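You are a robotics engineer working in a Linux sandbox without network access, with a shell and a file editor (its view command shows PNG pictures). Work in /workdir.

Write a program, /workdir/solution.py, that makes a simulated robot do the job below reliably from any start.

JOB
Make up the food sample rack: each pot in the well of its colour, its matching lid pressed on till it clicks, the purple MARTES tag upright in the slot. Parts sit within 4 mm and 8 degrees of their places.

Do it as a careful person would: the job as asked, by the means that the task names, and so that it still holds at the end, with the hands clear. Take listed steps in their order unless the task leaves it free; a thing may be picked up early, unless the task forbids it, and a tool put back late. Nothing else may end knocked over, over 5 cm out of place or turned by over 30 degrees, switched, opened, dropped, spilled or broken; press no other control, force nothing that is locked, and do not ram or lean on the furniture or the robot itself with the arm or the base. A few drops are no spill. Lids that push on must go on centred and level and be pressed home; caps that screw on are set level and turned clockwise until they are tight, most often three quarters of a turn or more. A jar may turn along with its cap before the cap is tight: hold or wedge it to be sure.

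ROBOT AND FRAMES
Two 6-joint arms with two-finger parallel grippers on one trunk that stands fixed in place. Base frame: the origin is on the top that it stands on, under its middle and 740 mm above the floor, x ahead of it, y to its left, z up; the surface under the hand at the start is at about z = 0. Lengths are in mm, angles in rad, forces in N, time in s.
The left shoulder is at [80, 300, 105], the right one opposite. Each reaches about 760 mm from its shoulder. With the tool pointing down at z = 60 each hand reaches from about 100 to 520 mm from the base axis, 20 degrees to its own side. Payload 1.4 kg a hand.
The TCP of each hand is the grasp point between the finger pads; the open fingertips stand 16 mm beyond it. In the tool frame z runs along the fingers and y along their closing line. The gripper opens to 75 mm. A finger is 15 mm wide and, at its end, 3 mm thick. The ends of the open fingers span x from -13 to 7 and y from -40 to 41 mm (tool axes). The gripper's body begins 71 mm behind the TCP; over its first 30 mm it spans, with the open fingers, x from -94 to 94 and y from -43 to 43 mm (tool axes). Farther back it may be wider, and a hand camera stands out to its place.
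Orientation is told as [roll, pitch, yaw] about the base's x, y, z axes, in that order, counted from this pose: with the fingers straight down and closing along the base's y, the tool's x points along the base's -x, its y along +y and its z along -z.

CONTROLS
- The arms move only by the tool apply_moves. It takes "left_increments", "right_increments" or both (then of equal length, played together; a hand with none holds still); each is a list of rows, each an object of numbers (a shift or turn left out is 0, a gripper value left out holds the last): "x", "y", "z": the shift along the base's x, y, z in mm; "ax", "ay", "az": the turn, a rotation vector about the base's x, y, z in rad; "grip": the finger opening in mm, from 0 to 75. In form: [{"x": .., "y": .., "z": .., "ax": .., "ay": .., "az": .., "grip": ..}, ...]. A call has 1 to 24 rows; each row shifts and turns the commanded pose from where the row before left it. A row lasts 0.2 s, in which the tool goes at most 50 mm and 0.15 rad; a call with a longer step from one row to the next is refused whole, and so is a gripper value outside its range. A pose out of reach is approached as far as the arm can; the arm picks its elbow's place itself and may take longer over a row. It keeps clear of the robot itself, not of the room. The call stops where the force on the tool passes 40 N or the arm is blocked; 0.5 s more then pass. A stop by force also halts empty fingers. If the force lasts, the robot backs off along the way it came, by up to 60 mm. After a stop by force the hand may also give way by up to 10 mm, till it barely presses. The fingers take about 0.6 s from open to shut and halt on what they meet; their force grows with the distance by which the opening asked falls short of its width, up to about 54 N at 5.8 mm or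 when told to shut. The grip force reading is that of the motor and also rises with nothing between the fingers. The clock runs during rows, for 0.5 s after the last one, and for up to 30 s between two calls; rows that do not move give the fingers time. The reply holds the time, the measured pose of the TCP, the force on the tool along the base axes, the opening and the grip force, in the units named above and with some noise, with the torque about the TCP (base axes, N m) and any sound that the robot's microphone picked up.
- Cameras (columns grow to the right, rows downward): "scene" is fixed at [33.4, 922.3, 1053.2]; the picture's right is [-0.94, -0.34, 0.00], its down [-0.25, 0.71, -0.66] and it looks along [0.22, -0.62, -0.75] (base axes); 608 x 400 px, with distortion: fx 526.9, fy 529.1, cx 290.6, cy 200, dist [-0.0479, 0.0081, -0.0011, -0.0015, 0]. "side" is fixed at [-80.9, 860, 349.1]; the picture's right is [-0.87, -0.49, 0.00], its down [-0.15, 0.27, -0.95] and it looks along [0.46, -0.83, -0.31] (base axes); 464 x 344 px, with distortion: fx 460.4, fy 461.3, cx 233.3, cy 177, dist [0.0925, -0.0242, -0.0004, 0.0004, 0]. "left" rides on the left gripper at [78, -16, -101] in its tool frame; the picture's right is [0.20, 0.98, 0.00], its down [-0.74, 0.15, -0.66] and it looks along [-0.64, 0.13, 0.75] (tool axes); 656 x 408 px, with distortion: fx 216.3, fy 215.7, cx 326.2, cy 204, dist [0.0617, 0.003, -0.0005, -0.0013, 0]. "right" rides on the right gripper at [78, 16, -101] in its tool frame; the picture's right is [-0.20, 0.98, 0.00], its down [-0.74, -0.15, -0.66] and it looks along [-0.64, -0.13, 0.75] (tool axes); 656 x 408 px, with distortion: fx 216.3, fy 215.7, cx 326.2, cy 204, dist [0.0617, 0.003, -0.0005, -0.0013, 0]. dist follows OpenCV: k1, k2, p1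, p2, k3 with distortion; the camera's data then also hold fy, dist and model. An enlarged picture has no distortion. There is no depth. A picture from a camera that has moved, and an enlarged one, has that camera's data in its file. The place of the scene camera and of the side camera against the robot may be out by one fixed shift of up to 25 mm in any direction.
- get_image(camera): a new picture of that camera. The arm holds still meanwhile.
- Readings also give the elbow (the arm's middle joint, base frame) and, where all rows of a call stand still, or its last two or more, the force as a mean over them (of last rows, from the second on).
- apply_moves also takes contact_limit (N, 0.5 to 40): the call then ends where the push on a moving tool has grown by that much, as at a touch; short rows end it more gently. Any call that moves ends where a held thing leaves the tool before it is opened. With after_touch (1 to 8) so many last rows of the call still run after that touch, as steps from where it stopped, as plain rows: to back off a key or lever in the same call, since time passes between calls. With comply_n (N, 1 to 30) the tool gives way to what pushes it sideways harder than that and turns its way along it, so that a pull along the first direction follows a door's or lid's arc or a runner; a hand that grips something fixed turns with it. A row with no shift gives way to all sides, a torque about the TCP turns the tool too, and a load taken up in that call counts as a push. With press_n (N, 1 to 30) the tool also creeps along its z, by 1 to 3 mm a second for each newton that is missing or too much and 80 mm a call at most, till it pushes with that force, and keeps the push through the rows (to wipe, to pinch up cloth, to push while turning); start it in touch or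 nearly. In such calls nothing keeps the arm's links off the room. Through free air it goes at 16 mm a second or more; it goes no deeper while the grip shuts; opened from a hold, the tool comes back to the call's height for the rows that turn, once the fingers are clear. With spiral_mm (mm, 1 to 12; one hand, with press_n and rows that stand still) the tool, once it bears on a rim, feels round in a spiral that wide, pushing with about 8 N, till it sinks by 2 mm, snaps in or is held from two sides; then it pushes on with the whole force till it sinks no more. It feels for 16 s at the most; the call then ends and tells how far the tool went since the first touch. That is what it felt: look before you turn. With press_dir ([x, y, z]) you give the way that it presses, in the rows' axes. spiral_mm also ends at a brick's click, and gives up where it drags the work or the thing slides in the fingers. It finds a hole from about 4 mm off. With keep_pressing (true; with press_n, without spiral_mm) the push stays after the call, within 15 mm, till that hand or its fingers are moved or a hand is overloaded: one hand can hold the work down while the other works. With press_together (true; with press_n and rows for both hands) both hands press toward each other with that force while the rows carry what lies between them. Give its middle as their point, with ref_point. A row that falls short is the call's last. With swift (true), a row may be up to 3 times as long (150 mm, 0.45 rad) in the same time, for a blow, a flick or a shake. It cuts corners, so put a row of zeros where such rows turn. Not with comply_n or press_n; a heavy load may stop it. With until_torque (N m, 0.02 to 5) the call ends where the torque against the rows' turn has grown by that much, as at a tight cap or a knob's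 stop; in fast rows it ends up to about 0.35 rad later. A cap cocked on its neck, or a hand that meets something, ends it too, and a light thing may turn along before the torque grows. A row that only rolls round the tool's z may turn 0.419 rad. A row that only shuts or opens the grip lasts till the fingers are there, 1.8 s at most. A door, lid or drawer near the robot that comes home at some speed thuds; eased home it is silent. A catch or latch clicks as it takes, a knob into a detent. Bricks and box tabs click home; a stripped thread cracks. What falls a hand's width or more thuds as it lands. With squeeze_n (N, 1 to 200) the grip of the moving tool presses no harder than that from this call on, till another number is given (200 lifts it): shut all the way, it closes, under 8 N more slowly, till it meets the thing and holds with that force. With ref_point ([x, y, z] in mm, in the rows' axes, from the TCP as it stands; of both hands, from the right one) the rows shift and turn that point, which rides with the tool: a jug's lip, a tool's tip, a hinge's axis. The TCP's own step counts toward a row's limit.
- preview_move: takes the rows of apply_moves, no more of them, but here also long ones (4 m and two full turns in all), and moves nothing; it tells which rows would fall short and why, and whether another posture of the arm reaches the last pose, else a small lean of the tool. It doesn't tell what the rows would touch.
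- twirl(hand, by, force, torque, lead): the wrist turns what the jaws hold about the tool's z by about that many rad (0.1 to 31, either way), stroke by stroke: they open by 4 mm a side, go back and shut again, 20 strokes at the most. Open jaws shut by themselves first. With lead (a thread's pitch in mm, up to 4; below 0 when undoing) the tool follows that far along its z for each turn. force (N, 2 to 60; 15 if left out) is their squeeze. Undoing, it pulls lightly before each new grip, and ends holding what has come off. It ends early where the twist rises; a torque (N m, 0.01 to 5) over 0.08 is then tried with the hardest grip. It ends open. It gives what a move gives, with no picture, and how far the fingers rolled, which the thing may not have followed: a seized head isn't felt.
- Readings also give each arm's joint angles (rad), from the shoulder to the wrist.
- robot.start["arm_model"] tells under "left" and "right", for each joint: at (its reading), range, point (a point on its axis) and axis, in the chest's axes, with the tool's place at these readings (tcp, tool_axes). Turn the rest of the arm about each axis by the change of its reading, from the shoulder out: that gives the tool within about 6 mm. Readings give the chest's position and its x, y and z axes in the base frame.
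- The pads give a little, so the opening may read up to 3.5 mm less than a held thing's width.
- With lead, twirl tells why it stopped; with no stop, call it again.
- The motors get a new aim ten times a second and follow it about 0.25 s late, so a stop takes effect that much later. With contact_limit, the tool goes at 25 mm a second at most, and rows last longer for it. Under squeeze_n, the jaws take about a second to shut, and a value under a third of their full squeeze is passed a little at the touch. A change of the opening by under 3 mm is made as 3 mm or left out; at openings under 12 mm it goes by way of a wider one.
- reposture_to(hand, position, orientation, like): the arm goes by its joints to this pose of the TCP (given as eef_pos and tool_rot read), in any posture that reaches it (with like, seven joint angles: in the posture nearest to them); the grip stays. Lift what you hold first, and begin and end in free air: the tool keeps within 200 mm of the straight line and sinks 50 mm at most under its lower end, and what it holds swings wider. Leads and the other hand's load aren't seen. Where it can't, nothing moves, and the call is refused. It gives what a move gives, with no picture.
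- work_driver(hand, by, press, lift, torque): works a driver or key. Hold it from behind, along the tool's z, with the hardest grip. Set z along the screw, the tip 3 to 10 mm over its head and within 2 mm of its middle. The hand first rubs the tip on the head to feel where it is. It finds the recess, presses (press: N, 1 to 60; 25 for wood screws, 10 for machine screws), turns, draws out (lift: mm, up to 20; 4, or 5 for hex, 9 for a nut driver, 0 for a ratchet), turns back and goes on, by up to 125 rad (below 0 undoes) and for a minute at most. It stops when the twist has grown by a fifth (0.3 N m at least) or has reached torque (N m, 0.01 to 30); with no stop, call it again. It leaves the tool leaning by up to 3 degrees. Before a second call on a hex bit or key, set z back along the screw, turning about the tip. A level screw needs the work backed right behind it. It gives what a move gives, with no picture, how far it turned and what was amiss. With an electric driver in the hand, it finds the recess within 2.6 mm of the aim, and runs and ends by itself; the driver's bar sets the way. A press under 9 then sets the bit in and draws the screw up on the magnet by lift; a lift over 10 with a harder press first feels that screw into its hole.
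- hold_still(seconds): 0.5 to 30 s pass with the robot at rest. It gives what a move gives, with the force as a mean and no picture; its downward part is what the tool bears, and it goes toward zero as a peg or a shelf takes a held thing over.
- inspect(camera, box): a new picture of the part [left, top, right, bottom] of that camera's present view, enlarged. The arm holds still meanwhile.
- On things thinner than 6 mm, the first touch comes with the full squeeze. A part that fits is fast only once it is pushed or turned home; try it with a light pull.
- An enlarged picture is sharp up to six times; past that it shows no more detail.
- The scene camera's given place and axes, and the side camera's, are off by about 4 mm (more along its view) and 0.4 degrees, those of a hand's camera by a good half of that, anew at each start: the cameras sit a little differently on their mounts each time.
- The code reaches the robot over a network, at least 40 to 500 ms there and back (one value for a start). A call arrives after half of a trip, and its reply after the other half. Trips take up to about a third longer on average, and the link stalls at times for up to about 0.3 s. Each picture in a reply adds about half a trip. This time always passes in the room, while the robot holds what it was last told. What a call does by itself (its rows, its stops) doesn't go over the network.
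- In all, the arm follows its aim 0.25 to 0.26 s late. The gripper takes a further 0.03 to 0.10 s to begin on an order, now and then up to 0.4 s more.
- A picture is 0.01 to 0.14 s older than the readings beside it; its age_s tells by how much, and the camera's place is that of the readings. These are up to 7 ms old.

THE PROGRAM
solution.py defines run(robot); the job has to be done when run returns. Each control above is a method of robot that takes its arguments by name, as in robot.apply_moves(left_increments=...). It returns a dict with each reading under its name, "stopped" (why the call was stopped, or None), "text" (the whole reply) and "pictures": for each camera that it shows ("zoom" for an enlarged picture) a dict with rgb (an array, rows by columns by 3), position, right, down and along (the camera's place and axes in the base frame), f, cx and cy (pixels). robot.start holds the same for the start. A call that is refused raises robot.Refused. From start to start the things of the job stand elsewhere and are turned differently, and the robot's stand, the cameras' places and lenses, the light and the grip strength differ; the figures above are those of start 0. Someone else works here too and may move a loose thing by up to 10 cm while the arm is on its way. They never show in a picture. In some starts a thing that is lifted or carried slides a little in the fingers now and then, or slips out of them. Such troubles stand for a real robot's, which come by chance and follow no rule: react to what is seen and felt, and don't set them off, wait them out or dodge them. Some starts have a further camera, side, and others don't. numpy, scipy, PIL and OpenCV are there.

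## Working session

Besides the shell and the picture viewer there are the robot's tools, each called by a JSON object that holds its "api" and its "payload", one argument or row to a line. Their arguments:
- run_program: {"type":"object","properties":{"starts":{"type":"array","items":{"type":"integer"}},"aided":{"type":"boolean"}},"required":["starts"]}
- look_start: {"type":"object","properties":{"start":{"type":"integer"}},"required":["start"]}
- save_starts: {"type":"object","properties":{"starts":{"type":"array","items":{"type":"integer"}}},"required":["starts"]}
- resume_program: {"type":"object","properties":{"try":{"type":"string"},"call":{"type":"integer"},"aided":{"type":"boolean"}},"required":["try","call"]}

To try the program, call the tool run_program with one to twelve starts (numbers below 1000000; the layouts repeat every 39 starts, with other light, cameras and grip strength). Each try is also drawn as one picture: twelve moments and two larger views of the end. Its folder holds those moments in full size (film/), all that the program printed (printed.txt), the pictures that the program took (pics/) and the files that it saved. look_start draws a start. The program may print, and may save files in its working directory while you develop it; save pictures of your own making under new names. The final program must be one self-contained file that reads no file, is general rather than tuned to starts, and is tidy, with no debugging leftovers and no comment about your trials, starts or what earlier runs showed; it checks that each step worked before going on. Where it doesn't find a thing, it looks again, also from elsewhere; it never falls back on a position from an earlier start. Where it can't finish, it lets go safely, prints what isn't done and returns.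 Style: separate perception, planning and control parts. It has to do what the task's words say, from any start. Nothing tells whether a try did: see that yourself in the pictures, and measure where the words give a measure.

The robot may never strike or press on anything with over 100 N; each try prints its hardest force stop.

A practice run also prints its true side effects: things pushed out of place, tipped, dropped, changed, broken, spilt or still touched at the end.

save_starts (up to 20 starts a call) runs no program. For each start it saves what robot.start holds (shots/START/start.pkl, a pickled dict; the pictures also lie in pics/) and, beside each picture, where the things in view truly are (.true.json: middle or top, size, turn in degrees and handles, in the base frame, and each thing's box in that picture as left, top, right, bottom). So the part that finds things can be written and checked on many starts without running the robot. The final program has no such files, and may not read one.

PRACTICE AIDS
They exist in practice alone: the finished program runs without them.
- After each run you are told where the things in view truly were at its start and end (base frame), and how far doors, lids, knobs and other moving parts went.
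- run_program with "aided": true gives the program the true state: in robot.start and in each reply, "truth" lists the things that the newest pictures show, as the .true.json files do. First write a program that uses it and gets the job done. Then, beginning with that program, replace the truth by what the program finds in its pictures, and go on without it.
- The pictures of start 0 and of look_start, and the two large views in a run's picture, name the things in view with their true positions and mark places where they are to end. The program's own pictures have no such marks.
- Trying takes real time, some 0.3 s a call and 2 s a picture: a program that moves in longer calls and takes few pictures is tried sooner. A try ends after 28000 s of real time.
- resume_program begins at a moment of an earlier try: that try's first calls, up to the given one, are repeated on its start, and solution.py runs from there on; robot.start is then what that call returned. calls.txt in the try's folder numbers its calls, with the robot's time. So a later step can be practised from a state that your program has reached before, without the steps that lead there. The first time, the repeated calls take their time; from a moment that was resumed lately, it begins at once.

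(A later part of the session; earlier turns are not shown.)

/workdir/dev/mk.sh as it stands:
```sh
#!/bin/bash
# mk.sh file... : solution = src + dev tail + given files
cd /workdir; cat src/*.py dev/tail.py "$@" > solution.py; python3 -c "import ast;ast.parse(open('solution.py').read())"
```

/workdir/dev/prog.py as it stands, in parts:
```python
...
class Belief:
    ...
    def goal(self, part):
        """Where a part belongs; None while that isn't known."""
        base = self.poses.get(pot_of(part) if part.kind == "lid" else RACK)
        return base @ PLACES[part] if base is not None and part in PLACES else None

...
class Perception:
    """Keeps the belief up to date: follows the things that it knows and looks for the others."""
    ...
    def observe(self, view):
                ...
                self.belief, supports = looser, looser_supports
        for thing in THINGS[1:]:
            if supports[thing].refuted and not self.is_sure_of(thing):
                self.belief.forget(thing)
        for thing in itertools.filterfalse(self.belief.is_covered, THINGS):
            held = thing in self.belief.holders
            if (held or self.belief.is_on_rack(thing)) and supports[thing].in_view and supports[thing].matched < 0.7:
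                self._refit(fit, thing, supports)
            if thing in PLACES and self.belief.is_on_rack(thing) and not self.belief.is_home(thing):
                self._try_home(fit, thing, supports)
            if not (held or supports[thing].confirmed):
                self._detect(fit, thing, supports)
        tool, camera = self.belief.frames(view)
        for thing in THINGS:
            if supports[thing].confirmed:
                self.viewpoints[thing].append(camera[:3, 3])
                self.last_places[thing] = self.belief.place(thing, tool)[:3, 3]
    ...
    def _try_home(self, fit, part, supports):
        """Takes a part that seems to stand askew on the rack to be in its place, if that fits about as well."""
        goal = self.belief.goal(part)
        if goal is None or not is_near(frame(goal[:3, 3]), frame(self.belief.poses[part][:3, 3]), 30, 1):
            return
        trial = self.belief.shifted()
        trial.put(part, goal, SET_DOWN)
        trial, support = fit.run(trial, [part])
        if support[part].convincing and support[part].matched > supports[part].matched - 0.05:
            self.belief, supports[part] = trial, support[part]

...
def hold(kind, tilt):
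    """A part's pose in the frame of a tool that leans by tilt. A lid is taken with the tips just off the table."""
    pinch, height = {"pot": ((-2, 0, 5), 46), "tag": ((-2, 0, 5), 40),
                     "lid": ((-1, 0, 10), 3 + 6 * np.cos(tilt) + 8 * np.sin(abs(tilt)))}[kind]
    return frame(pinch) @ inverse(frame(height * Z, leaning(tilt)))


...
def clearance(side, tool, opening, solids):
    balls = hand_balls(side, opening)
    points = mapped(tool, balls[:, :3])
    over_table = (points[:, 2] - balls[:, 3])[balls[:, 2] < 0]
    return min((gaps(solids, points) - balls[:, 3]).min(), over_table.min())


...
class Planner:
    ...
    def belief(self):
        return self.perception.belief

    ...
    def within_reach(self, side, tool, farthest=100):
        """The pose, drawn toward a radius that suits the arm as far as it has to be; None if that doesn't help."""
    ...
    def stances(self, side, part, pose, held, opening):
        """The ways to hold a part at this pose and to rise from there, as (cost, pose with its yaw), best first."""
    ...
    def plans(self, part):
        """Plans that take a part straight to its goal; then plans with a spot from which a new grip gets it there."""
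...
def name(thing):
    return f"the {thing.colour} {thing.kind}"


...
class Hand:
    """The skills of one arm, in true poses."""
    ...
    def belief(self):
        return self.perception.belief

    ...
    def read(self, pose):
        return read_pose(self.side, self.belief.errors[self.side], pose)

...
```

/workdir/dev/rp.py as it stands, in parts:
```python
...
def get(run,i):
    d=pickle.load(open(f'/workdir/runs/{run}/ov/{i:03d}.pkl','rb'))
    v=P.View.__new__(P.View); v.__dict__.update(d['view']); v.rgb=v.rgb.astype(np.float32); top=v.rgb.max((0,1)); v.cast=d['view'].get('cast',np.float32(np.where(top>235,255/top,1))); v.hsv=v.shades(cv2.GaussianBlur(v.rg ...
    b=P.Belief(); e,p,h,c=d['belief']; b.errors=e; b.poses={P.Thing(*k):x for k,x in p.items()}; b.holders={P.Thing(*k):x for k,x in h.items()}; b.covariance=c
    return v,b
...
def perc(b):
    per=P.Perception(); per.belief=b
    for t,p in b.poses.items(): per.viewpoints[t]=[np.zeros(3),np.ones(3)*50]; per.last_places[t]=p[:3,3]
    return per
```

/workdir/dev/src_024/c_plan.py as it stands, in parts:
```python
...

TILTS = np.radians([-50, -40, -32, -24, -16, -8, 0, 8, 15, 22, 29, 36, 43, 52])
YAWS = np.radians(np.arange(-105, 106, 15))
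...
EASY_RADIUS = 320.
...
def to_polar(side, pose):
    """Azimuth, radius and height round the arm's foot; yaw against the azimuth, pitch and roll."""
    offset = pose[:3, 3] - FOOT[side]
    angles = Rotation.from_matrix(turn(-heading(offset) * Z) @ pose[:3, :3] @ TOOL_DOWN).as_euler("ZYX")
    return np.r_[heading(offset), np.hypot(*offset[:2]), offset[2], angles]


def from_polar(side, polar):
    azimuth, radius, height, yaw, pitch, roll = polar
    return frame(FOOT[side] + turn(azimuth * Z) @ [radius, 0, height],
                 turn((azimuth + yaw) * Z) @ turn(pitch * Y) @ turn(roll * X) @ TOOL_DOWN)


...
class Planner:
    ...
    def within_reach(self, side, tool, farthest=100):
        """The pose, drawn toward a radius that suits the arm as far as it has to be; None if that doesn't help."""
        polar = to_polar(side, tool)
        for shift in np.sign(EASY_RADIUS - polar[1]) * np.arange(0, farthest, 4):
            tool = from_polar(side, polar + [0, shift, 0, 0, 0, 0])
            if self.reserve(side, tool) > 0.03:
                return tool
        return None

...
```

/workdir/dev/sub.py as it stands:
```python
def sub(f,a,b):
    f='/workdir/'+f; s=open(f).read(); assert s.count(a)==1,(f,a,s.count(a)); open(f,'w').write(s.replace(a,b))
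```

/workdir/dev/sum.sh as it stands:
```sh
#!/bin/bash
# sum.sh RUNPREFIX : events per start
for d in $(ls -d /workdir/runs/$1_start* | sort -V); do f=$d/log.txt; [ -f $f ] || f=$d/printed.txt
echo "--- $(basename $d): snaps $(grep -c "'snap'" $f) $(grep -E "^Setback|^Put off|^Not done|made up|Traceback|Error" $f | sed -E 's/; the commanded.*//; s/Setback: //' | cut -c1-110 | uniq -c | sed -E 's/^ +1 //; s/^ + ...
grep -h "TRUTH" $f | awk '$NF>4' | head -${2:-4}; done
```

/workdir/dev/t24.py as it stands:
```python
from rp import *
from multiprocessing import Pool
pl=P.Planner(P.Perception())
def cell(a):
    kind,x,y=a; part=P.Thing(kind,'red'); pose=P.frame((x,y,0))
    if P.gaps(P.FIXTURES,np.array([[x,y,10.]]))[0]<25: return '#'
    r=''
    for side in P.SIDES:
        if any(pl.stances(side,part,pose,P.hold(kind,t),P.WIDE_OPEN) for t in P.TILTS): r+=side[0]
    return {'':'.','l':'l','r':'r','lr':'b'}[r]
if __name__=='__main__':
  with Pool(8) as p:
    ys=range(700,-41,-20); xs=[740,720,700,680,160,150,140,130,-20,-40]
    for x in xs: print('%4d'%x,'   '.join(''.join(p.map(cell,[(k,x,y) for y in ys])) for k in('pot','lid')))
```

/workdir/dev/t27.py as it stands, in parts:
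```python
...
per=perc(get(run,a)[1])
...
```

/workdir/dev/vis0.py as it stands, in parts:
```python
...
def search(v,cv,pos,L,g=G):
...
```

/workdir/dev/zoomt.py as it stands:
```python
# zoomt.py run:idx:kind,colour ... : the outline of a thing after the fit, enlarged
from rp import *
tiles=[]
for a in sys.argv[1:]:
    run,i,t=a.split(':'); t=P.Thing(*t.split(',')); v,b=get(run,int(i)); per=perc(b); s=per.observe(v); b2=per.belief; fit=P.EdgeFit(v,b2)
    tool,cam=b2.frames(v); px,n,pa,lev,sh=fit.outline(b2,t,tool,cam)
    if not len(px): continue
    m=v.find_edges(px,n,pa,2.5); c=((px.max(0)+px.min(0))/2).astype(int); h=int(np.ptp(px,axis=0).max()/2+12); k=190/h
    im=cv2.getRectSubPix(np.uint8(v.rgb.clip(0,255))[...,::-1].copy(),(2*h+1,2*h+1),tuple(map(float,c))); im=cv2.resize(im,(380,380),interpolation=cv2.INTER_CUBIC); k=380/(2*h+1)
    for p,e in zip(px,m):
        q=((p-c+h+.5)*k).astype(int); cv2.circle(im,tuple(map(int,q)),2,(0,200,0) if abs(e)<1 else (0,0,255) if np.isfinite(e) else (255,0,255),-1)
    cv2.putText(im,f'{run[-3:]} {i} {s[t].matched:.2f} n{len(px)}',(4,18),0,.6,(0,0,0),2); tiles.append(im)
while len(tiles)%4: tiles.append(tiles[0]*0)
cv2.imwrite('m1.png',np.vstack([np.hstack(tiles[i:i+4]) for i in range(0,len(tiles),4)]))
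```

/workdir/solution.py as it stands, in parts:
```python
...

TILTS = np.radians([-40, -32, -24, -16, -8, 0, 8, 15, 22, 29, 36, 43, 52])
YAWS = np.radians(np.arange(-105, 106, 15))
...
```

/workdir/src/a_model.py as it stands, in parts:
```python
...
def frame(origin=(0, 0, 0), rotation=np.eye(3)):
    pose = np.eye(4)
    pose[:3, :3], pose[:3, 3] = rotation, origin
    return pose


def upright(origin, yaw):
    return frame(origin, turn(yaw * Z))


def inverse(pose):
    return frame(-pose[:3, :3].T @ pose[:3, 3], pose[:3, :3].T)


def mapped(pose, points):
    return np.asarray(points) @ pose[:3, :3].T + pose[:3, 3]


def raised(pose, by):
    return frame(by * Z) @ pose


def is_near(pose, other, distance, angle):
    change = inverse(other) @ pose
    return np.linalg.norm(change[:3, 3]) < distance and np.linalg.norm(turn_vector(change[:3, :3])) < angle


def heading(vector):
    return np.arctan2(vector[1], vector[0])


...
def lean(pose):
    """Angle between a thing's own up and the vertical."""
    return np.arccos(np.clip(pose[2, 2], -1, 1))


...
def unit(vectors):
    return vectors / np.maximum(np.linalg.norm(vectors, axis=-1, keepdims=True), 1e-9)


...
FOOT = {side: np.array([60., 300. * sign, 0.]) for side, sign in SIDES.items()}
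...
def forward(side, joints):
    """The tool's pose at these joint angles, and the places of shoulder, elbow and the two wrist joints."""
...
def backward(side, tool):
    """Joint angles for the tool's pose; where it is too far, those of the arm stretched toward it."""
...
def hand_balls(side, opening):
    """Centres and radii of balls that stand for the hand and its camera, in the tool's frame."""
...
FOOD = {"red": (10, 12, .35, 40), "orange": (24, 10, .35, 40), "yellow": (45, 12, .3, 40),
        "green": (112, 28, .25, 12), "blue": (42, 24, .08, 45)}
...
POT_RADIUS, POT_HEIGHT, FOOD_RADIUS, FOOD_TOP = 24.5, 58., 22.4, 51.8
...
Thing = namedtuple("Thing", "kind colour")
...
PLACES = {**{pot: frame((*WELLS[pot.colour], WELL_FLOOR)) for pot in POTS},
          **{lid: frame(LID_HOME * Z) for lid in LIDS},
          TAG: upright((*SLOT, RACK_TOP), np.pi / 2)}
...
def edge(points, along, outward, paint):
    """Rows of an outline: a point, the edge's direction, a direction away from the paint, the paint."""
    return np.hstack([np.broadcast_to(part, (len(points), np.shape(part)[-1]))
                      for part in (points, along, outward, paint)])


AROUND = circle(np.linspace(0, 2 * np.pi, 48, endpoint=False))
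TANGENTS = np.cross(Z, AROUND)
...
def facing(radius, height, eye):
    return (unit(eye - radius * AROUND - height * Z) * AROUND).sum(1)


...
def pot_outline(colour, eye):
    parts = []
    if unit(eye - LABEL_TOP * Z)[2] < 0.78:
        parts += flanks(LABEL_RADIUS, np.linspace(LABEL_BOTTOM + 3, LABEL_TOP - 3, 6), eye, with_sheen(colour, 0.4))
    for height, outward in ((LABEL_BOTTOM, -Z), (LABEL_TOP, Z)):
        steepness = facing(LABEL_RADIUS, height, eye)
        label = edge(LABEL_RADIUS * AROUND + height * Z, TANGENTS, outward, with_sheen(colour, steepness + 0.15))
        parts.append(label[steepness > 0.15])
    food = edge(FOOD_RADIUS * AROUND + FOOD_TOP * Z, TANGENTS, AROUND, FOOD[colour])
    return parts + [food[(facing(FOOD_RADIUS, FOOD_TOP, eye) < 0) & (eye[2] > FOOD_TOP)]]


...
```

View /workdir/dev/m1.png

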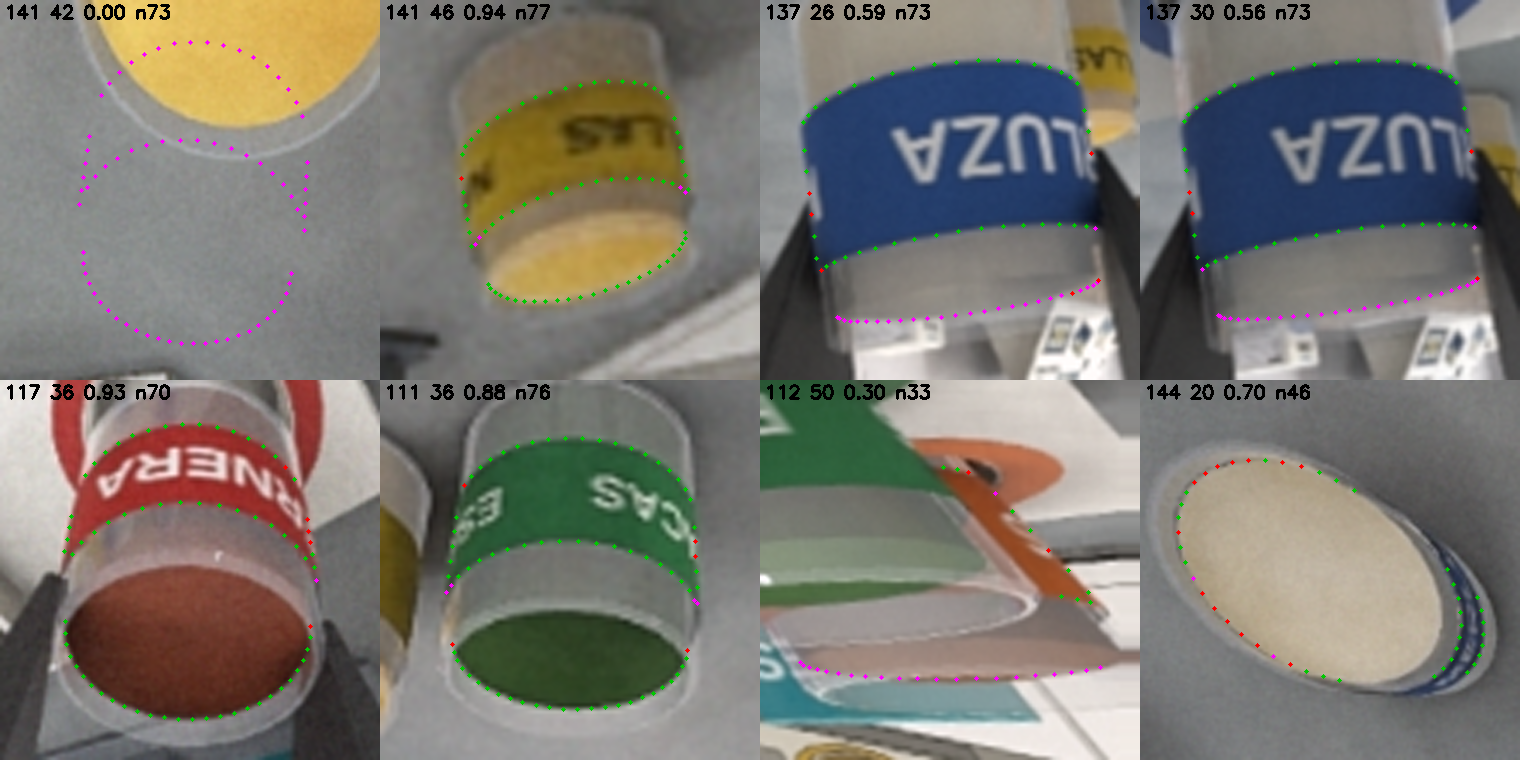

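```bash
cd /workdir/dev; cat > load.py <<'E'
import sys,types,glob,os
def load():
    src=''.join(open(f).read() for f in sorted(glob.glob('/workdir/src/*.py')))
    t=f'/workdir/dev/prog.{os.getpid()}'; open(t,'w').write(src); os.replace(t,'/workdir/dev/prog.py')
    sys.path.insert(0,'/workdir/dev'); import prog; return prog
E
python3 - <<'E'
from sub import sub
sub('src/a_model.py','''    food = edge(FOOD_RADIUS * AROUND + FOOD_TOP * Z, TANGENTS, AROUND, FOOD[colour])
    return parts + [food[(facing(FOOD_RADIUS, FOOD_TOP, eye) < 0) & (eye[2] > FOOD_TOP)]]
''','''    if unit(eye - FOOD_TOP * Z)[2] > 0.2:
        food = edge(FOOD_RADIUS * AROUND + FOOD_TOP * Z, TANGENTS, AROUND, FOOD[colour])
        parts.append(food[facing(FOOD_RADIUS, FOOD_TOP, eye) < 0])
    return parts
''')
sub('src/b_percep.py','''        if goal is None or not is_near(frame(goal[:3, 3]), frame(self.belief.poses[part][:3, 3]), 30, 1):''','''        if goal is None or not is_near(goal, self.belief.poses[part], 30, np.inf):''')
sub('src/b_percep.py','''            if thing in PLACES and self.belief.is_on_rack''','''            if self.belief.is_on_rack''')
E
python3 t27.py 024_start137 24 30 pot,blue | cut -c1-100; python3 t27.py 024_start142 28 29 pot,blue | cut -c1-100;  (for p in '021_*' '02[23]_*'; do python3 t4.py "$p" & done; wait) | sort | sed -E 's/_start//; s/ +/ /g' | awk '{print $1,$4,$6,$8,$9,$10,$11}' | cut -c1-60 | paste - -
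cat > t32.py <<'E'
from rp import *
v,b=get('024_start133',25); per=perc(b); per.table+= [p[:2,3] for p in b.poses.values()]; pl=P.Planner(per); t=P.Thing('pot','blue'); print(b.poses[t][:3,3])
for side in P.SIDES: print(side,[(int(np.degrees(k)),len(pl.stances(side,t,b.poses[t],P.hold('pot',k),75))) for k in P.TILTS])
t0=time.time()
for i,(plan,spot) in zip(range(4),pl.plans(t)): print(plan.side,np.degrees(P.lean(plan.held@P.frame(rotation=np.diag([1,-1,-1.])))).round(),plan.end[:3,3],spot is None,time.time()-t0)
E
python3 t32.py
```

```text
24 pbl:83 pgr:100 | rel [310.5 100.   -8.2] 0.2 False
25 pbl:92 pgr:96 | rel [310.5 100.   -8.2] 0.2 False
26 rwh:99 por:79 pbl:5! pre:0! pgr:63 pye:42! tte:100 | rel [310.7  99.8  -8.2] 0.2 False
27 rwh:99 por:79 pbl:3! pre:0! pgr:63 pye:41! tte:100 | rel [310.7  99.8  -8.2] 0.2 False
28 rwh:78 por:70 pbl:0! pre:0! pgr:100 pye:0! | rel [310.7  99.9  -8.2] 0.2 False
29 rwh:77 por:68 pbl:0! pre:0! pgr:98 pye:3! | rel [310.7  99.9  -8.2] 0.2 False
30 rwh:76 por:67 pbl:0! pre:0! pgr:100 pye:10! | rel [310.7  99.9  -8.2] 0.2 False
28 rwh:98 por:85 pbl:91 pgr:82 tpi:100 tte:83 | rel [  71.2 -281.2   -7.7] 0.1 False
29 rwh:98 por:85 pbl:88 pgr:82 tpi:98 tte:83 | rel [  71.3 -281.1   -7.5] 0.2 False
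021111 [] 2 pbl[ 2.5 -2.9 -0.4]	021112 [] 3 lgr[ 4. -0.2 -0.8]
021113 [] 0 lgr[-1.8 -2.4 -1. ]	021114 [] 3 por[ 0.1 2.1 -0.5]
021115 [] 1 lgr[ 3.4 -0.1 -1.5]	021116 [] 1 lye[ 2.3 -2. -0.1]
021117 [] 1 lgr[ 0.4 -3.8 -1.4]	021118 [] 3 lbl[-93.4 -12.6 -0.7] lgr[
021119 ['tte'] 1 lre[ 4.2 -0.2 -1.1]	021120 [] 1 pgr[1.7 2.4 0.2] pye[0.6
021141 [] 1 pre[-1.1 3.2 0.4] lgr[	021148 [] 1 lbl[ 3.1 -1.9 -0.7]
022121 [] 1 lgr[ 3.8 0.9 -1.2]	022122 [] 1 pbl[-1.5 2.2 0.2] lbl[
022123 [] 1 lbl[ 3.1 -2.1 -0.5]	022124 [] 3 pgr[ 1.6 1.2 -0.7]
022125 [] 1 pgr[ 4.7 2.3 -0.8]	022126 [] 2 tpi[-1.9 -6.6 -0. ]
023127 [] 2 por[-0.9 3.2 0.3] pre[	023128 [] 1 lre[-0.4 -2. -1.2] pre[
023129 [] 0 lgr[ 2.3 -0.7 -0.7]	023130 [] 0 lre[ 3.7 -2.4 -0.3]
023131 [] 0 lre[-1.5 -1.9 -0.5] pre[1.7	023132 [] 1 lgr[ 3.2 -0.6 -0.9]
[147.5 301.    0.1]
left [(-50, 0), (-40, 0), (-32, 0), (-24, 0), (-16, 0), (-8, 0), (0, 0), (8, 0), (14, 0), (22, 0), (29, 0), (36, 0), (43, 0), (52, 0)]
right [(-50, 0), (-40, 0), (-32, 0), (-24, 0), (-16, 0), (-8, 0), (0, 0), (8, 0), (14, 0), (22, 0), (29, 0), (36, 0), (43, 0), (52, 1)]
right 52.0 [ 264.4 -115.6    8.2] True 0.1677839756011963
right 52.0 [ 264.4 -115.6    8.2] True 0.16799211502075195
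right 52.0 [130. 100.   0.] False 1.275381088256836
right 52.0 [130. 100.   0.] False 1.2755753993988037
```

```bash
cd /workdir/dev; cat > t26.py <<'E'
from rp import *
pl=P.Planner(P.Perception()); side='left'
def margins(tool):
    j=P.backward(side,tool); tool,(shoulder,elbow,_,_)=P.forward(side,j); balls=P.hand_balls(side,75); points=P.mapped(tool,balls[:,:3]); plate=P.FOOT[side]+[(11,-75,38),(11,75,38)]; out=[]
    inward=max(tool[:3,2]@P.unit((P.FOOT[side]-shoulder)*[1,1,0]),0)
    for start,end,radius in ((*plate,36),(P.FOOT[side],shoulder,50),(shoulder,elbow,48-12*inward)):
        along=np.clip((points-start)@(end-start)/((end-start)@(end-start)),0,1)
        out.append(int((np.linalg.norm(points-start-np.outer(along,end-start),axis=1)-balls[:,3]-radius).min()))
    return out,round(float(np.minimum(j-P.JOINT_LOW,P.JOINT_HIGH-j).min()),2),int(np.minimum(j-P.JOINT_LOW,P.JOINT_HIGH-j).argmin())+1
for pos in ([144,302,0.],[140,340,0.],[140,380,0.]):
  for t in (-50,-40,-24):
    tool=P.upright(pos,P.heading(pos-P.FOOT[side]))@P.inverse(P.hold('pot',np.radians(t)))
    print(pos,t,[margins(P.raised(tool,h)) for h in (0,28,88)],pl.within_reach(side,P.raised(tool,88),45) is not None,int(P.clearance(side,tool,75,P.FIXTURES)))
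E
python3 t26.py
```

```text
[144, 302, 0.0] -50 [([22, 22, 5], 0.12, 4), ([32, 18, 4], 0.0, 4), ([72, 20, 8], -0.24, 4)] False 30
[144, 302, 0.0] -40 [([22, 22, -2], 0.17, 4), ([30, 18, 0], 0.05, 4), ([72, 19, 7], -0.2, 4)] False 31
[144, 302, 0.0] -24 [([23, 12, -18], 0.26, 4), ([30, 20, -11], 0.13, 4), ([71, 19, 4], -0.12, 4)] False 17
[140, 340, 0.0] -50 [([2, 26, 8], 0.11, 4), ([16, 22, 7], -0.0, 4), ([61, 24, 10], -0.24, 4)] False 20
[140, 340, 0.0] -40 [([2, 27, 1], 0.17, 4), ([14, 23, 2], 0.05, 4), ([61, 23, 9], -0.2, 4)] False 21
[140, 340, 0.0] -24 [([3, 15, -14], 0.26, 4), ([13, 24, -8], 0.14, 4), ([61, 23, 6], -0.12, 4)] False 17
[140, 380, 0.0] -50 [([3, 47, 21], 0.06, 4), ([16, 42, 19], -0.04, 4), ([62, 43, 17], -0.27, 4)] False 16
[140, 380, 0.0] -40 [([3, 48, 16], 0.14, 4), ([15, 43, 15], 0.03, 4), ([62, 42, 17], -0.21, 4)] False 15
[140, 380, 0.0] -24 [([3, 29, 1], 0.26, 4), ([13, 45, 5], 0.14, 4), ([62, 42, 15], -0.11, 4)] False 14
```

```bash
cd /workdir/dev; python3 - <<'E'
from sub import sub
sub('src/c_plan.py','np.radians([-50, -40, -32,','np.radians([-40, -32,')
sub('src/c_plan.py','''        """The pose, drawn toward a radius that suits the arm as far as it has to be; None if that doesn't help."""
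        polar = to_polar(side, tool)
        for shift in np.sign(EASY_RADIUS - polar[1]) * np.arange(0, farthest, 4):
            tool = from_polar(side, polar + [0, shift, 0, 0, 0, 0])
''','''        """The pose, drawn toward a radius and a lean that suit the arm till it is in reach; None if it isn't."""
        polar = to_polar(side, tool)
        easier = np.array([0, np.sign(EASY_RADIUS - polar[1]), 0, 0, -0.01 * (polar[4] > 0.5), 0])
        for shift in range(0, farthest, 4):
            tool = from_polar(side, polar + shift * easier)
''')
E
cat > t33.py <<'E'
from rp import *
pl=P.Planner(P.Perception())
for kind in('pot','lid'):
  for t in(-40,-32,-24):
    print(kind,t,[r for r in range(70,400,10) if pl.stances('left',P.Thing(kind,'red'),P.frame((60+r,300,0)),P.hold(kind,np.radians(t)),75)])
E
python3 t33.py;  sed -i 's/xs=\[740,720,700,680,160,150,140,130,-20,-40\]/xs=[150,140,130]/' t24.py; python3 t24.py
```

```text
pot -40 [110, 120, 130, 140, 150, 160, 170, 180, 190, 200, 210, 220, 230, 240, 250, 260, 270, 280, 290, 300, 310, 320, 330, 340, 350, 360, 370, 380, 390]
pot -32 [90, 100, 110, 120, 130, 140, 150, 160, 170, 180, 190, 200, 210, 220, 230, 240, 250, 260, 270, 280, 290, 300, 310, 320, 330, 340, 350, 360, 370, 380, 390]
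pot -24 [130, 140, 150, 160, 170, 180, 190, 200, 210, 220, 230, 240, 250, 260, 270, 280, 290, 300, 310, 320, 330, 340, 350, 360, 370, 380, 390]
lid -40 [80, 90, 100, 110, 120, 130, 140, 150, 160, 170, 180, 190, 200, 210, 220, 230, 240, 250, 260, 270, 280, 290, 300, 310, 320, 330, 340, 350, 360, 370, 380, 390]
lid -32 [80, 90, 100, 110, 120, 130, 140, 150, 160, 170, 180, 190, 200, 210, 220, 230, 240, 250, 260, 270, 280, 290, 300, 310, 320, 330, 340, 350, 360, 370, 380, 390]
lid -24 [90, 100, 110, 120, 130, 140, 150, 160, 170, 180, 190, 200, 210, 220, 230, 240, 250, 260, 270, 280, 290, 300, 310, 320, 330, 340, 350, 360, 370, 380, 390]
 150 llllllllllllllllllllbbbbbbbbbbbbbbbbbb   lllllllllllllllllllllbbbbbbbbbbbbbbbbb
 140 lllllllllllllllll...rrbbbbbbbbbbbbbbbb   lllllllllllllllllllllbbbbbbbbbbbbbbbbb
 130 lllllllllllllllll....rrbbbbbbbbbbbbbbb   llllllllllllllllll....bbbbbbbbbbbbbbbb
```

```bash
cd /workdir; cat > dev/tilt.py <<'E'

# ---- dev only: prefer the extreme leans
_moves=Planner.moves; _pick=Hand.pick; _want={}
def _tilt(plan): return np.degrees(np.arctan2(inverse(plan.held)[0,2],-inverse(plan.held)[2,2]))
def _m(self,part,start,end):
    w=_want.setdefault(part,(52,-40,-32)[len(_want)%3])
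    return sorted(_moves(self,part,start,end),key=lambda p:abs(round(_tilt(p))-w))
Planner.moves=_m
def _p(self,part,plan): print('TILT',name(part),round(_tilt(plan))); return _pick(self,part,plan)
Hand.pick=_p
E
dev/mk.sh dev/tilt.py
```

```text
(no output)
```

{"api": "run_program", "payload": {
  "starts": [133,146,147],
  "aided": true
}}

```text
start 133: the program ran to its end; ended at 725 s after 428 calls; force stops 0; side effects: none; picture: runs/027_start133/film.png
truly, at the start (base frame, mm): sample rack middle [216.0, -114.0, 22.0], turned -94.0 degrees; lentil sample middle [471.0, 90.0, 29.0], turned 3.0 degrees; fish sample middle [213.0, 240.0, 29.0], turned -151.0 degrees; meat sample middle [519.0, -362.0, 29.0], turned 118.0 degrees; spinach sample middle [310.0, 164.0, 29.0], turned 16.0 degrees; custard sample middle [508.0, 174.0, 29.0], turned 43.0 degrees; tuesday tag middle [500.0, -235.0, 32.0], turned -90.0 degrees; sample lid middle [204.0, -590.0, 7.0], turned -30.0 degrees; sample lid middle [397.0, -397.0, 7.0], turned 119.0 degrees; sample lid middle [136.0, -450.0, 7.0], turned 5.0 degrees; sample lid middle [370.0, -205.0, 7.0], turned 43.0 degrees; sample lid middle [274.0, -436.0, 7.0], turned -69.0 degrees; thursday tag middle [500.0, -150.0, 32.0], turned -90.0 degrees; tag holder middle [500.0, -150.0, 12.0], turned -90.0 degrees; monday tag middle [500.0, -65.0, 32.0], turned -90.0 degrees; steel pan middle [730.0, 380.0, 33.0], turned -87.0 degrees
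truly, at the end (base frame, mm): sample rack middle [216.0, -114.0, 22.0], turned -94.0 degrees; lentil sample middle [262.0, -36.0, 37.0], turned -44.0 degrees; fish sample middle [256.0, -117.0, 37.0], turned -45.0 degrees; meat sample middle [252.0, -195.0, 37.0], turned -58.0 degrees; spinach sample middle [181.0, -32.0, 37.0], turned -25.0 degrees; custard sample middle [177.0, -111.0, 37.0], turned -16.0 degrees; tuesday tag middle [171.0, -191.0, 52.0], turned -94.0 degrees; sample lid middle [262.0, -36.0, 62.0], turned -80.0 degrees; sample lid middle [256.0, -117.0, 62.0], turned 176.0 degrees; sample lid middle [252.0, -195.0, 62.0], turned 78.0 degrees; sample lid middle [181.0, -32.0, 62.0], turned 91.0 degrees; sample lid middle [177.0, -111.0, 62.0], turned 4.0 degrees

start 146: the program ran to its end; ended at 5001 s after 3535 calls; force stops 0; side effects: none; picture: runs/027_start146/film.png
truly, at the start (base frame, mm): sample rack middle [308.0, -34.0, 22.0], turned -4.0 degrees; lentil sample middle [260.0, 119.0, 29.0], turned -60.0 degrees; fish sample middle [298.0, 331.0, 29.0], turned 102.0 degrees; meat sample middle [361.0, 108.0, 29.0], turned 45.0 degrees; spinach sample middle [172.0, 175.0, 29.0], turned -136.0 degrees; custard sample middle [451.0, 153.0, 29.0], turned 64.0 degrees; tuesday tag middle [505.0, -134.0, 32.0], turned -85.0 degrees; sample lid middle [332.0, -359.0, 7.0], turned -109.0 degrees; sample lid middle [468.0, -258.0, 7.0], turned 33.0 degrees; sample lid middle [363.0, -205.0, 7.0], turned -76.0 degrees; sample lid middle [233.0, -477.0, 7.0], turned 113.0 degrees; sample lid middle [250.0, -225.0, 7.0], turned -26.0 degrees; thursday tag middle [497.0, -50.0, 32.0], turned -85.0 degrees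; monday tag middle [489.0, 35.0, 32.0], turned -85.0 degrees; tag holder middle [497.0, -50.0, 12.0], turned -85.0 degrees; leaflet middle [655.0, -39.0, 133.0], turned -94.0 degrees
truly, at the end (base frame, mm): sample rack middle [308.0, -34.0, 22.0], turned -4.0 degrees; lentil sample middle [231.0, 10.0, 37.0], turned -43.0 degrees; fish sample middle [310.0, 6.0, 37.0], turned 64.0 degrees; meat sample middle [456.0, -112.0, 24.0], turned 1.0 degrees; spinach sample middle [225.0, -68.0, 37.0], turned -158.0 degrees; custard sample middle [305.0, -73.0, 37.0], turned 5.0 degrees; tuesday tag middle [385.0, -80.0, 52.0], turned -4.0 degrees; sample lid middle [231.0, 10.0, 62.0], turned 0.0 degrees; sample lid middle [310.0, 6.0, 62.0], turned 109.0 degrees; sample lid middle [389.0, -2.0, 33.0], turned -149.0 degrees; sample lid middle [225.0, -68.0, 62.0], turned -162.0 degrees; sample lid middle [305.0, -73.0, 62.0], turned -23.0 degrees

start 147: the program ran to its end; ended at 1083 s after 698 calls; force stops 0; side effects: none; picture: runs/027_start147/film.png
truly, at the start (base frame, mm): sample rack middle [357.0, -94.0, 22.0], turned 81.0 degrees; lentil sample middle [181.0, 117.0, 29.0], turned 10.0 degrees; fish sample middle [270.0, 162.0, 29.0], turned 91.0 degrees; meat sample middle [194.0, 232.0, 29.0], turned 19.0 degrees; spinach sample middle [460.0, 171.0, 29.0], turned 30.0 degrees; custard sample middle [427.0, 300.0, 29.0], turned 140.0 degrees; tuesday tag middle [505.0, -113.0, 32.0], turned -91.0 degrees; sample lid middle [212.0, -297.0, 7.0], turned -96.0 degrees; sample lid middle [328.0, -329.0, 7.0], turned -142.0 degrees; sample lid middle [448.0, -357.0, 7.0], turned 83.0 degrees; sample lid middle [589.0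, -302.0, 7.0], turned 105.0 degrees; sample lid middle [129.0, -104.0, 7.0], turned 4.0 degrees; monday tag middle [509.0, 57.0, 32.0], turned -91.0 degrees; thursday tag middle [507.0, -28.0, 32.0], turned -91.0 degrees; tag holder middle [507.0, -28.0, 12.0], turned -91.0 degrees; steel pan middle [730.0, 480.0, 33.0], turned -87.0 degrees
truly, at the end (base frame, mm): sample rack middle [357.0, -94.0, 22.0], turned 81.0 degrees; lentil sample middle [306.0, -166.0, 37.0], turned -35.0 degrees; fish sample middle [270.0, 162.0, 29.0], turned 91.0 degrees; meat sample middle [329.0, -9.0, 37.0], turned -167.0 degrees; spinach sample middle [384.0, -179.0, 37.0], turned 26.0 degrees; custard sample middle [397.0, -101.0, 37.0], turned 77.0 degrees; tuesday tag middle [409.0, -21.0, 52.0], turned -100.0 degrees; sample lid middle [306.0, -166.0, 62.0], turned 97.0 degrees; sample lid middle [328.0, -329.0, 7.0], turned -142.0 degrees; sample lid middle [329.0, -9.0, 62.0], turned -176.0 degrees; sample lid middle [384.0, -179.0, 62.0], turned 125.0 degrees; sample lid middle [397.0, -101.0, 62.0], turned 83.0 degrees
```

```bash
cd /workdir; cat src/*.py > solution.py; dev/sum.sh 027 6; for d in runs/027_*; do grep TILT $d/log.txt | awk '{printf "%s%s:%s ",substr($4,1,1),substr($3,1,2),$5}'; echo; done
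```

```text
--- 027_start133: snaps 5 the orange lid has been moved.|The rack is made up.|
    TRUTH fish sample [345.0, 75.0, 117.0] yaw 98.0 tilt 37
    TRUTH fish sample [244.0, -30.0, 115.0] yaw -15.0 tilt 28
    TRUTH meat sample [252.0, -200.0, 58.0] yaw 167.0 tilt 5
    TRUTH meat sample [252.0, -199.0, 56.0] yaw 167.0 tilt 5
    TRUTH meat sample [275.0, -179.0, 102.0] yaw -84.0 tilt 14
    TRUTH meat sample [250.0, -190.0, 112.0] yaw -43.0 tilt 9
--- 027_start146: snaps 4 stopped in row 5 (left hand): the held thing left the tool|4 the blue pot doesn't go in.|the blue pot has slipped.|3 the blue pot doesn't go in.|stopped in row 4 (left hand): the held thing left the tool|the blue pot doesn't go in.|stopped in row 8 (left hand): the held thing left the tool|4 the red pot doesn't go in.|2 the yellow pot can't be set down the way it is held.|the hand has come down on something.|7 the yellow pot can't be set down the way it is held.|the orange lid has been moved.|Put off: the blue pot isn't in its well.|the hand has come down on something.|the red lid doesn't go in.|the hand has come down on something.|3 the red lid has slipped.|2 the hand has come down on something.|Put off: the red lid can't be found.|Put off: the yellow pot isn't in its well.|2 the blue pot doesn't go in.|the blue pot can't be set down the way it is held.|the hand has come down on something.|Put off: there is no way to bring the red pot to its place.|Put off: the red pot isn't in its well.|10 the yellow lid can't be set down the way it is held.|the red pot isn't where it was.|Put off: the red pot can't be found.|Put off: the red pot isn't in its well.|the yellow lid can't be set down the way it is held.|2 the purple tag isn't where it was.|Not done: the red pot, the red lid.|
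    TRUTH fish sample [298.0, 347.0, 70.0] yaw 110.0 tilt 7
    TRUTH fish sample [383.0, 343.0, 115.0] yaw 27.0 tilt 38
    TRUTH fish sample [299.0, 330.0, 104.0] yaw -83.0 tilt 7
    TRUTH fish sample [302.0, 329.0, 36.0] yaw -85.0 tilt 5
    TRUTH fish sample [300.0, 329.0, 31.0] yaw -84.0 tilt 6
    TRUTH fish sample [301.0, 329.0, 33.0] yaw -84.0 tilt 6
--- 027_start147: snaps 4 10 the blue pot isn't where it was.|the yellow pot isn't where it was.|the orange lid has been moved.|Put off: the blue pot isn't in its well.|10 the blue pot isn't where it was.|Put off: the blue pot isn't in its well.|10 the blue pot isn't where it was.|Put off: the blue pot isn't in its well.|Not done: the blue pot, the blue lid.|
    TRUTH meat sample [334.0, 79.0, 117.0] yaw 108.0 tilt 30
    TRUTH sample lid [304.0, -231.0, 95.0] yaw 6.0 tilt 18
    TRUTH sample lid [383.0, -180.0, 66.0] yaw 124.0 tilt 6
por:52 pbl:-40 pre:-24 pgr:52 pye:-32 lor:-32 lor:-32 lbl:43 lre:-40 lgr:-32 lye:43 tpu:8 
por:52 por:52 pbl:-40 pbl:-40 pbl:-40 pbl:-40 pbl:-40 pbl:-40 pbl:-40 pbl:-40 pbl:-40 pbl:-40 pre:-32 pre:-32 pre:-32 pre:-32 pre:-32 pre:-32 pgr:52 pye:-40 pye:-40 pye:-40 pye:-40 pye:-40 pye:-40 pye:-40 pye:-40 pye:-40 pye:-40 lor:-32 lor:-32 lre:43 lre:43 lre:43 lre:43 lre:43 lre:43 lre:43 lre:43 lre:43 lgr:-40 tpu:8 pbl:-32 pbl:-32 pbl:-32 pbl:-32 pbl:-32 pye:-16 lbl:43 lye:-40 lye:-40 lye:-40 lye:-40 lye:-40 lye:-40 lye:-40 lye:-40 lye:-40 lye:-40 pre:-16 lye:-40 lye:-40 tpu:-32 tpu:-32 
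por:52 pbl:-40 pbl:-40 pbl:-40 pbl:-40 pbl:-40 pbl:-40 pbl:-40 pbl:-40 pbl:-40 pbl:-40 pre:-32 pgr:52 pye:22 pye:22 lor:-32 lor:-32 lre:43 lgr:22 lye:-32 tpu:29 pbl:-24 pbl:-24 pbl:-24 pbl:-24 pbl:-24 pbl:-24 pbl:-24 pbl:-24 pbl:-24 pbl:-24 pbl:-24 pbl:-24 pbl:-24 pbl:-24 pbl:-24 pbl:-24 pbl:-24 pbl:-24 pbl:-24 pbl:-24 
```

```bash
cd /workdir; f=runs/027_start147/log.txt; n=$(grep -n "===== the blue pot" $f | head -1 | cut -d: -f1); sed -n "$n,\$p" $f | grep -E "^ v|=====|Setback|TRUTH" | sed -E 's/play.*//' | cut -c1-110 | head -10;  n=$(grep -n "TILT the blue pot -24" $f | head -1 | cut -d: -f1); sed -n "$n,\$p" $f | grep -E "^ v|=====|Setback|TRUTH" | sed -E 's/play.*//' | cut -c1-110 | head -6; echo; f=runs/027_start146/log.txt; n=$(grep -n "TILT the red pot" $f | tail -2 | head -1 | cut -d: -f1); sed -n "$n,\$p" $f | grep -E "^ v|=====|Setback|TRUTH|rel goal" | sed -E 's/play.*//; s/ (p(or|bl|gr|ye)|l..|t..):[0-9]+!?//g' | cut -c1-110 | head -24
```

```text
===== the blue pot
 v22 l pbl:54! pre:89 pgr:93 pye:100 tpu:97 tpi:98 tte:92  
 v23 l pbl:54! pre:87 pgr:95 pye:100 tpu:97 tpi:96 tte:92  
Setback: the blue pot isn't where it was.
 v24 l pbl:65 pre:84 pgr:91 pye:98 lgr:100 tpu:98 tpi:100 tte:94  
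===== the blue pot
 v25 l pbl:44! pre:89 pgr:92 pye:100 tpu:97 tpi:96 tte:90  
 v26 l pbl:46! pre:89 pgr:92 pye:100 tpu:97 tpi:96 tte:92  
Setback: the blue pot isn't where it was.
 v27 l pbl:69 pre:87 pgr:93 pye:89 lgr:100 tpu:98 tpi:100 tte:96  
 v133 l pbl:50! tpi:98 tte:96  
 v134 l pbl:41! tpi:98 tte:96  
Setback: the blue pot isn't where it was.
 v135 l pbl:49! tpi:98 tte:90  
 v136 l pbl:49! tpi:98 tte:92  
===== the blue pot

 v384 l rwh:100 pre:100  
 v385 l rwh:100 pre:98  
 v386 l rwh:100 pre:65  
    TRUTH meat sample [367.0, 87.0, 29.0] yaw -19.0 tilt 0
 v387 l rwh:90 pre:66  HELD [-24.8  -0.3  42.4] [-0.8  0.5] 
    TRUTH meat sample [391.0, -3.0, 60.0] yaw -26.0 tilt 1
 v388 l rwh:96 pre:83  HELD [-24.5  -0.4  42.9] [ 0.7 -0.4] 
    TRUTH meat sample [391.0, -2.0, 37.0] yaw -26.0 tilt 1
 v389 l rwh:98 pre:100  
rel goal [ 0.4 -0.7 -0.1] 0.4
===== the green pot
 v390 r  
 v391 r  
 v392 r  
    TRUTH spinach sample [223.0, -70.0, 110.0] yaw -158.0 tilt 1
 v393 r rwh:96 pre:74  HELD [31.2 -0.4 32.8] [-1.3  0.7] 
    TRUTH spinach sample [224.0, -72.0, 60.0] yaw -158.0 tilt 0
    TRUTH spinach sample [225.0, -70.0, 59.0] yaw -158.0 tilt 0
 v394 r rwh:61 pre:95  HELD [31.1 -0.4 32.9] [-0.2  0.3] 
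 v395 r rwh:58 pre:97  HELD [31.  -0.4 32.9] [ 0.1 -0. ] 
    TRUTH spinach sample [226.0, -68.0, 37.0] yaw -158.0 tilt 1
 v396 r rwh:80 pre:98  
rel goal [0.3 1.2 0. ] 0.2
===== the yellow pot
```

```bash
cd /workdir; f=runs/027_start146/log.txt; n=$(grep -n "===== the red lid" $f | head -1 | cut -d: -f1); sed -n "$n,\$p" $f | grep -E "^ v|=====|Setback|TRUTH|rel goal" | sed -E 's/play.*//; s/ (p(or|bl|gr|ye)|l(or|bl|gr|ye)|t..):[0-9]+!?//g' | cut -c1-100 | head -26; cd dev; r=027_start147; python3 zoomt.py $r:22:pot,blue $r:25:pot,blue $r:133:pot,blue $r:135:pot,blue
```

```text
===== the red lid
 v479 r rwh:81 pre:10! lre:95  
 v480 r rwh:20! pre:5! lre:98  
 v481 r rwh:2! lre:67  
    TRUTH sample lid [391.0, -2.0, 96.0] yaw -66.0 tilt 0
 v482 r rwh:87 pre:8! lre:98  HELD [ 6.3 -0.2 17.5] [0. 0.] 
    TRUTH meat sample [400.0, 3.0, 43.0] yaw -44.0 tilt 58
    TRUTH sample lid [392.0, 1.0, 81.0] yaw -66.0 tilt 0
 v483 r rwh:88 pre:10! lre:89  HELD [ 6.2 -0.2 17.6] [ 0.4 -0.4] 
    TRUTH sample lid [394.0, 1.0, 80.0] yaw -66.0 tilt 1
 v484 r rwh:91 pre:10! lre:89  HELD [ 6.2 -0.2 17.5] [ 0.6 -0.5] 
 v485 r rwh:89 pre:8! lre:93  HELD [ 6.2 -0.2 17.3] [ 0.6 -0.7] 
 v486 r rwh:90 pre:7! lre:89  HELD [ 6.1 -0.2 17.5] [ 0.3 -0.6] 
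Setback: the hand has come down on something.
    TRUTH meat sample [400.0, -2.0, 44.0] yaw -30.0 tilt 58
    TRUTH sample lid [313.0, -243.0, 34.0] yaw -77.0 tilt 8
 v487 r rwh:63 pre:0! lre:100  HELD [ 4.1 -0.7 18.1] [-3.8  7.6] 
    TRUTH sample lid [361.0, -206.0, 95.0] yaw -107.0 tilt 1
 v488 r rwh:94 pre:13! lre:88  HELD [ 4.3 -0.6 17.8] [0.3 0. ] 
    TRUTH sample lid [363.0, -204.0, 16.0] yaw -106.0 tilt 0
    TRUTH sample lid [362.0, -204.0, 14.0] yaw -106.0 tilt 0
 v489 r rwh:52! pre:0! lre:91  HELD [ 4.3 -0.6 17.8] [-0.  -0.4] 
 v490 r rwh:95 pre:10! lre:98  
===== the red lid
 v491 r rwh:85 pre:12! lre:100  
 v492 r rwh:23! pre:0! lre:96  
```

View /workdir/dev/m1.png

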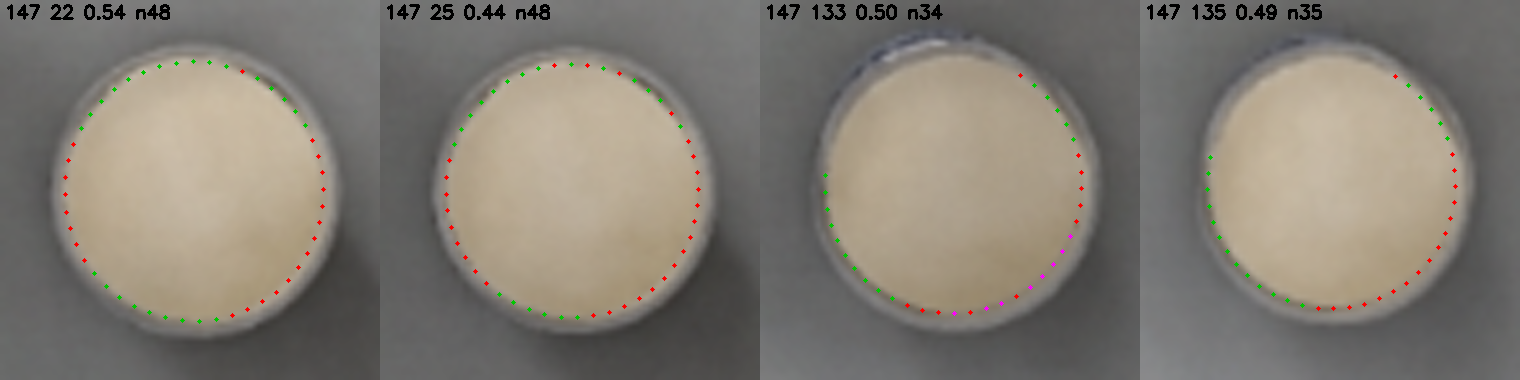

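```bash
cd /workdir/dev; cat > t34.py <<'E'
import glob,re,collections
C=collections.Counter(); ex=[]
for f in sorted(glob.glob('/workdir/runs/02[134]_start*/log.txt')):
    part=None
    for l in open(f):
        if l.startswith('====='): part=l.split()[2:4]
        if l.startswith(' v') and 'HELD' in l:
            key='p'+part[0][:2] if part[1]=='lid' else 'rwh'
            m=re.search(key+r':(\d+)',l); k='none' if not m else 'refuted' if int(m[1])<35 else 'doubt' if int(m[1])<55 else 'ok'
            C[part[1],k]+=1
            if k=='refuted': ex.append(f.split('/')[3]+l.split()[0]+key)
print(sorted(C.items())); print(ex)
E
python3 t34.py
```

```text
[(('lid', 'none'), 10), (('lid', 'ok'), 458), (('pot', 'ok'), 365), (('tag', 'ok'), 80)]
[]
```

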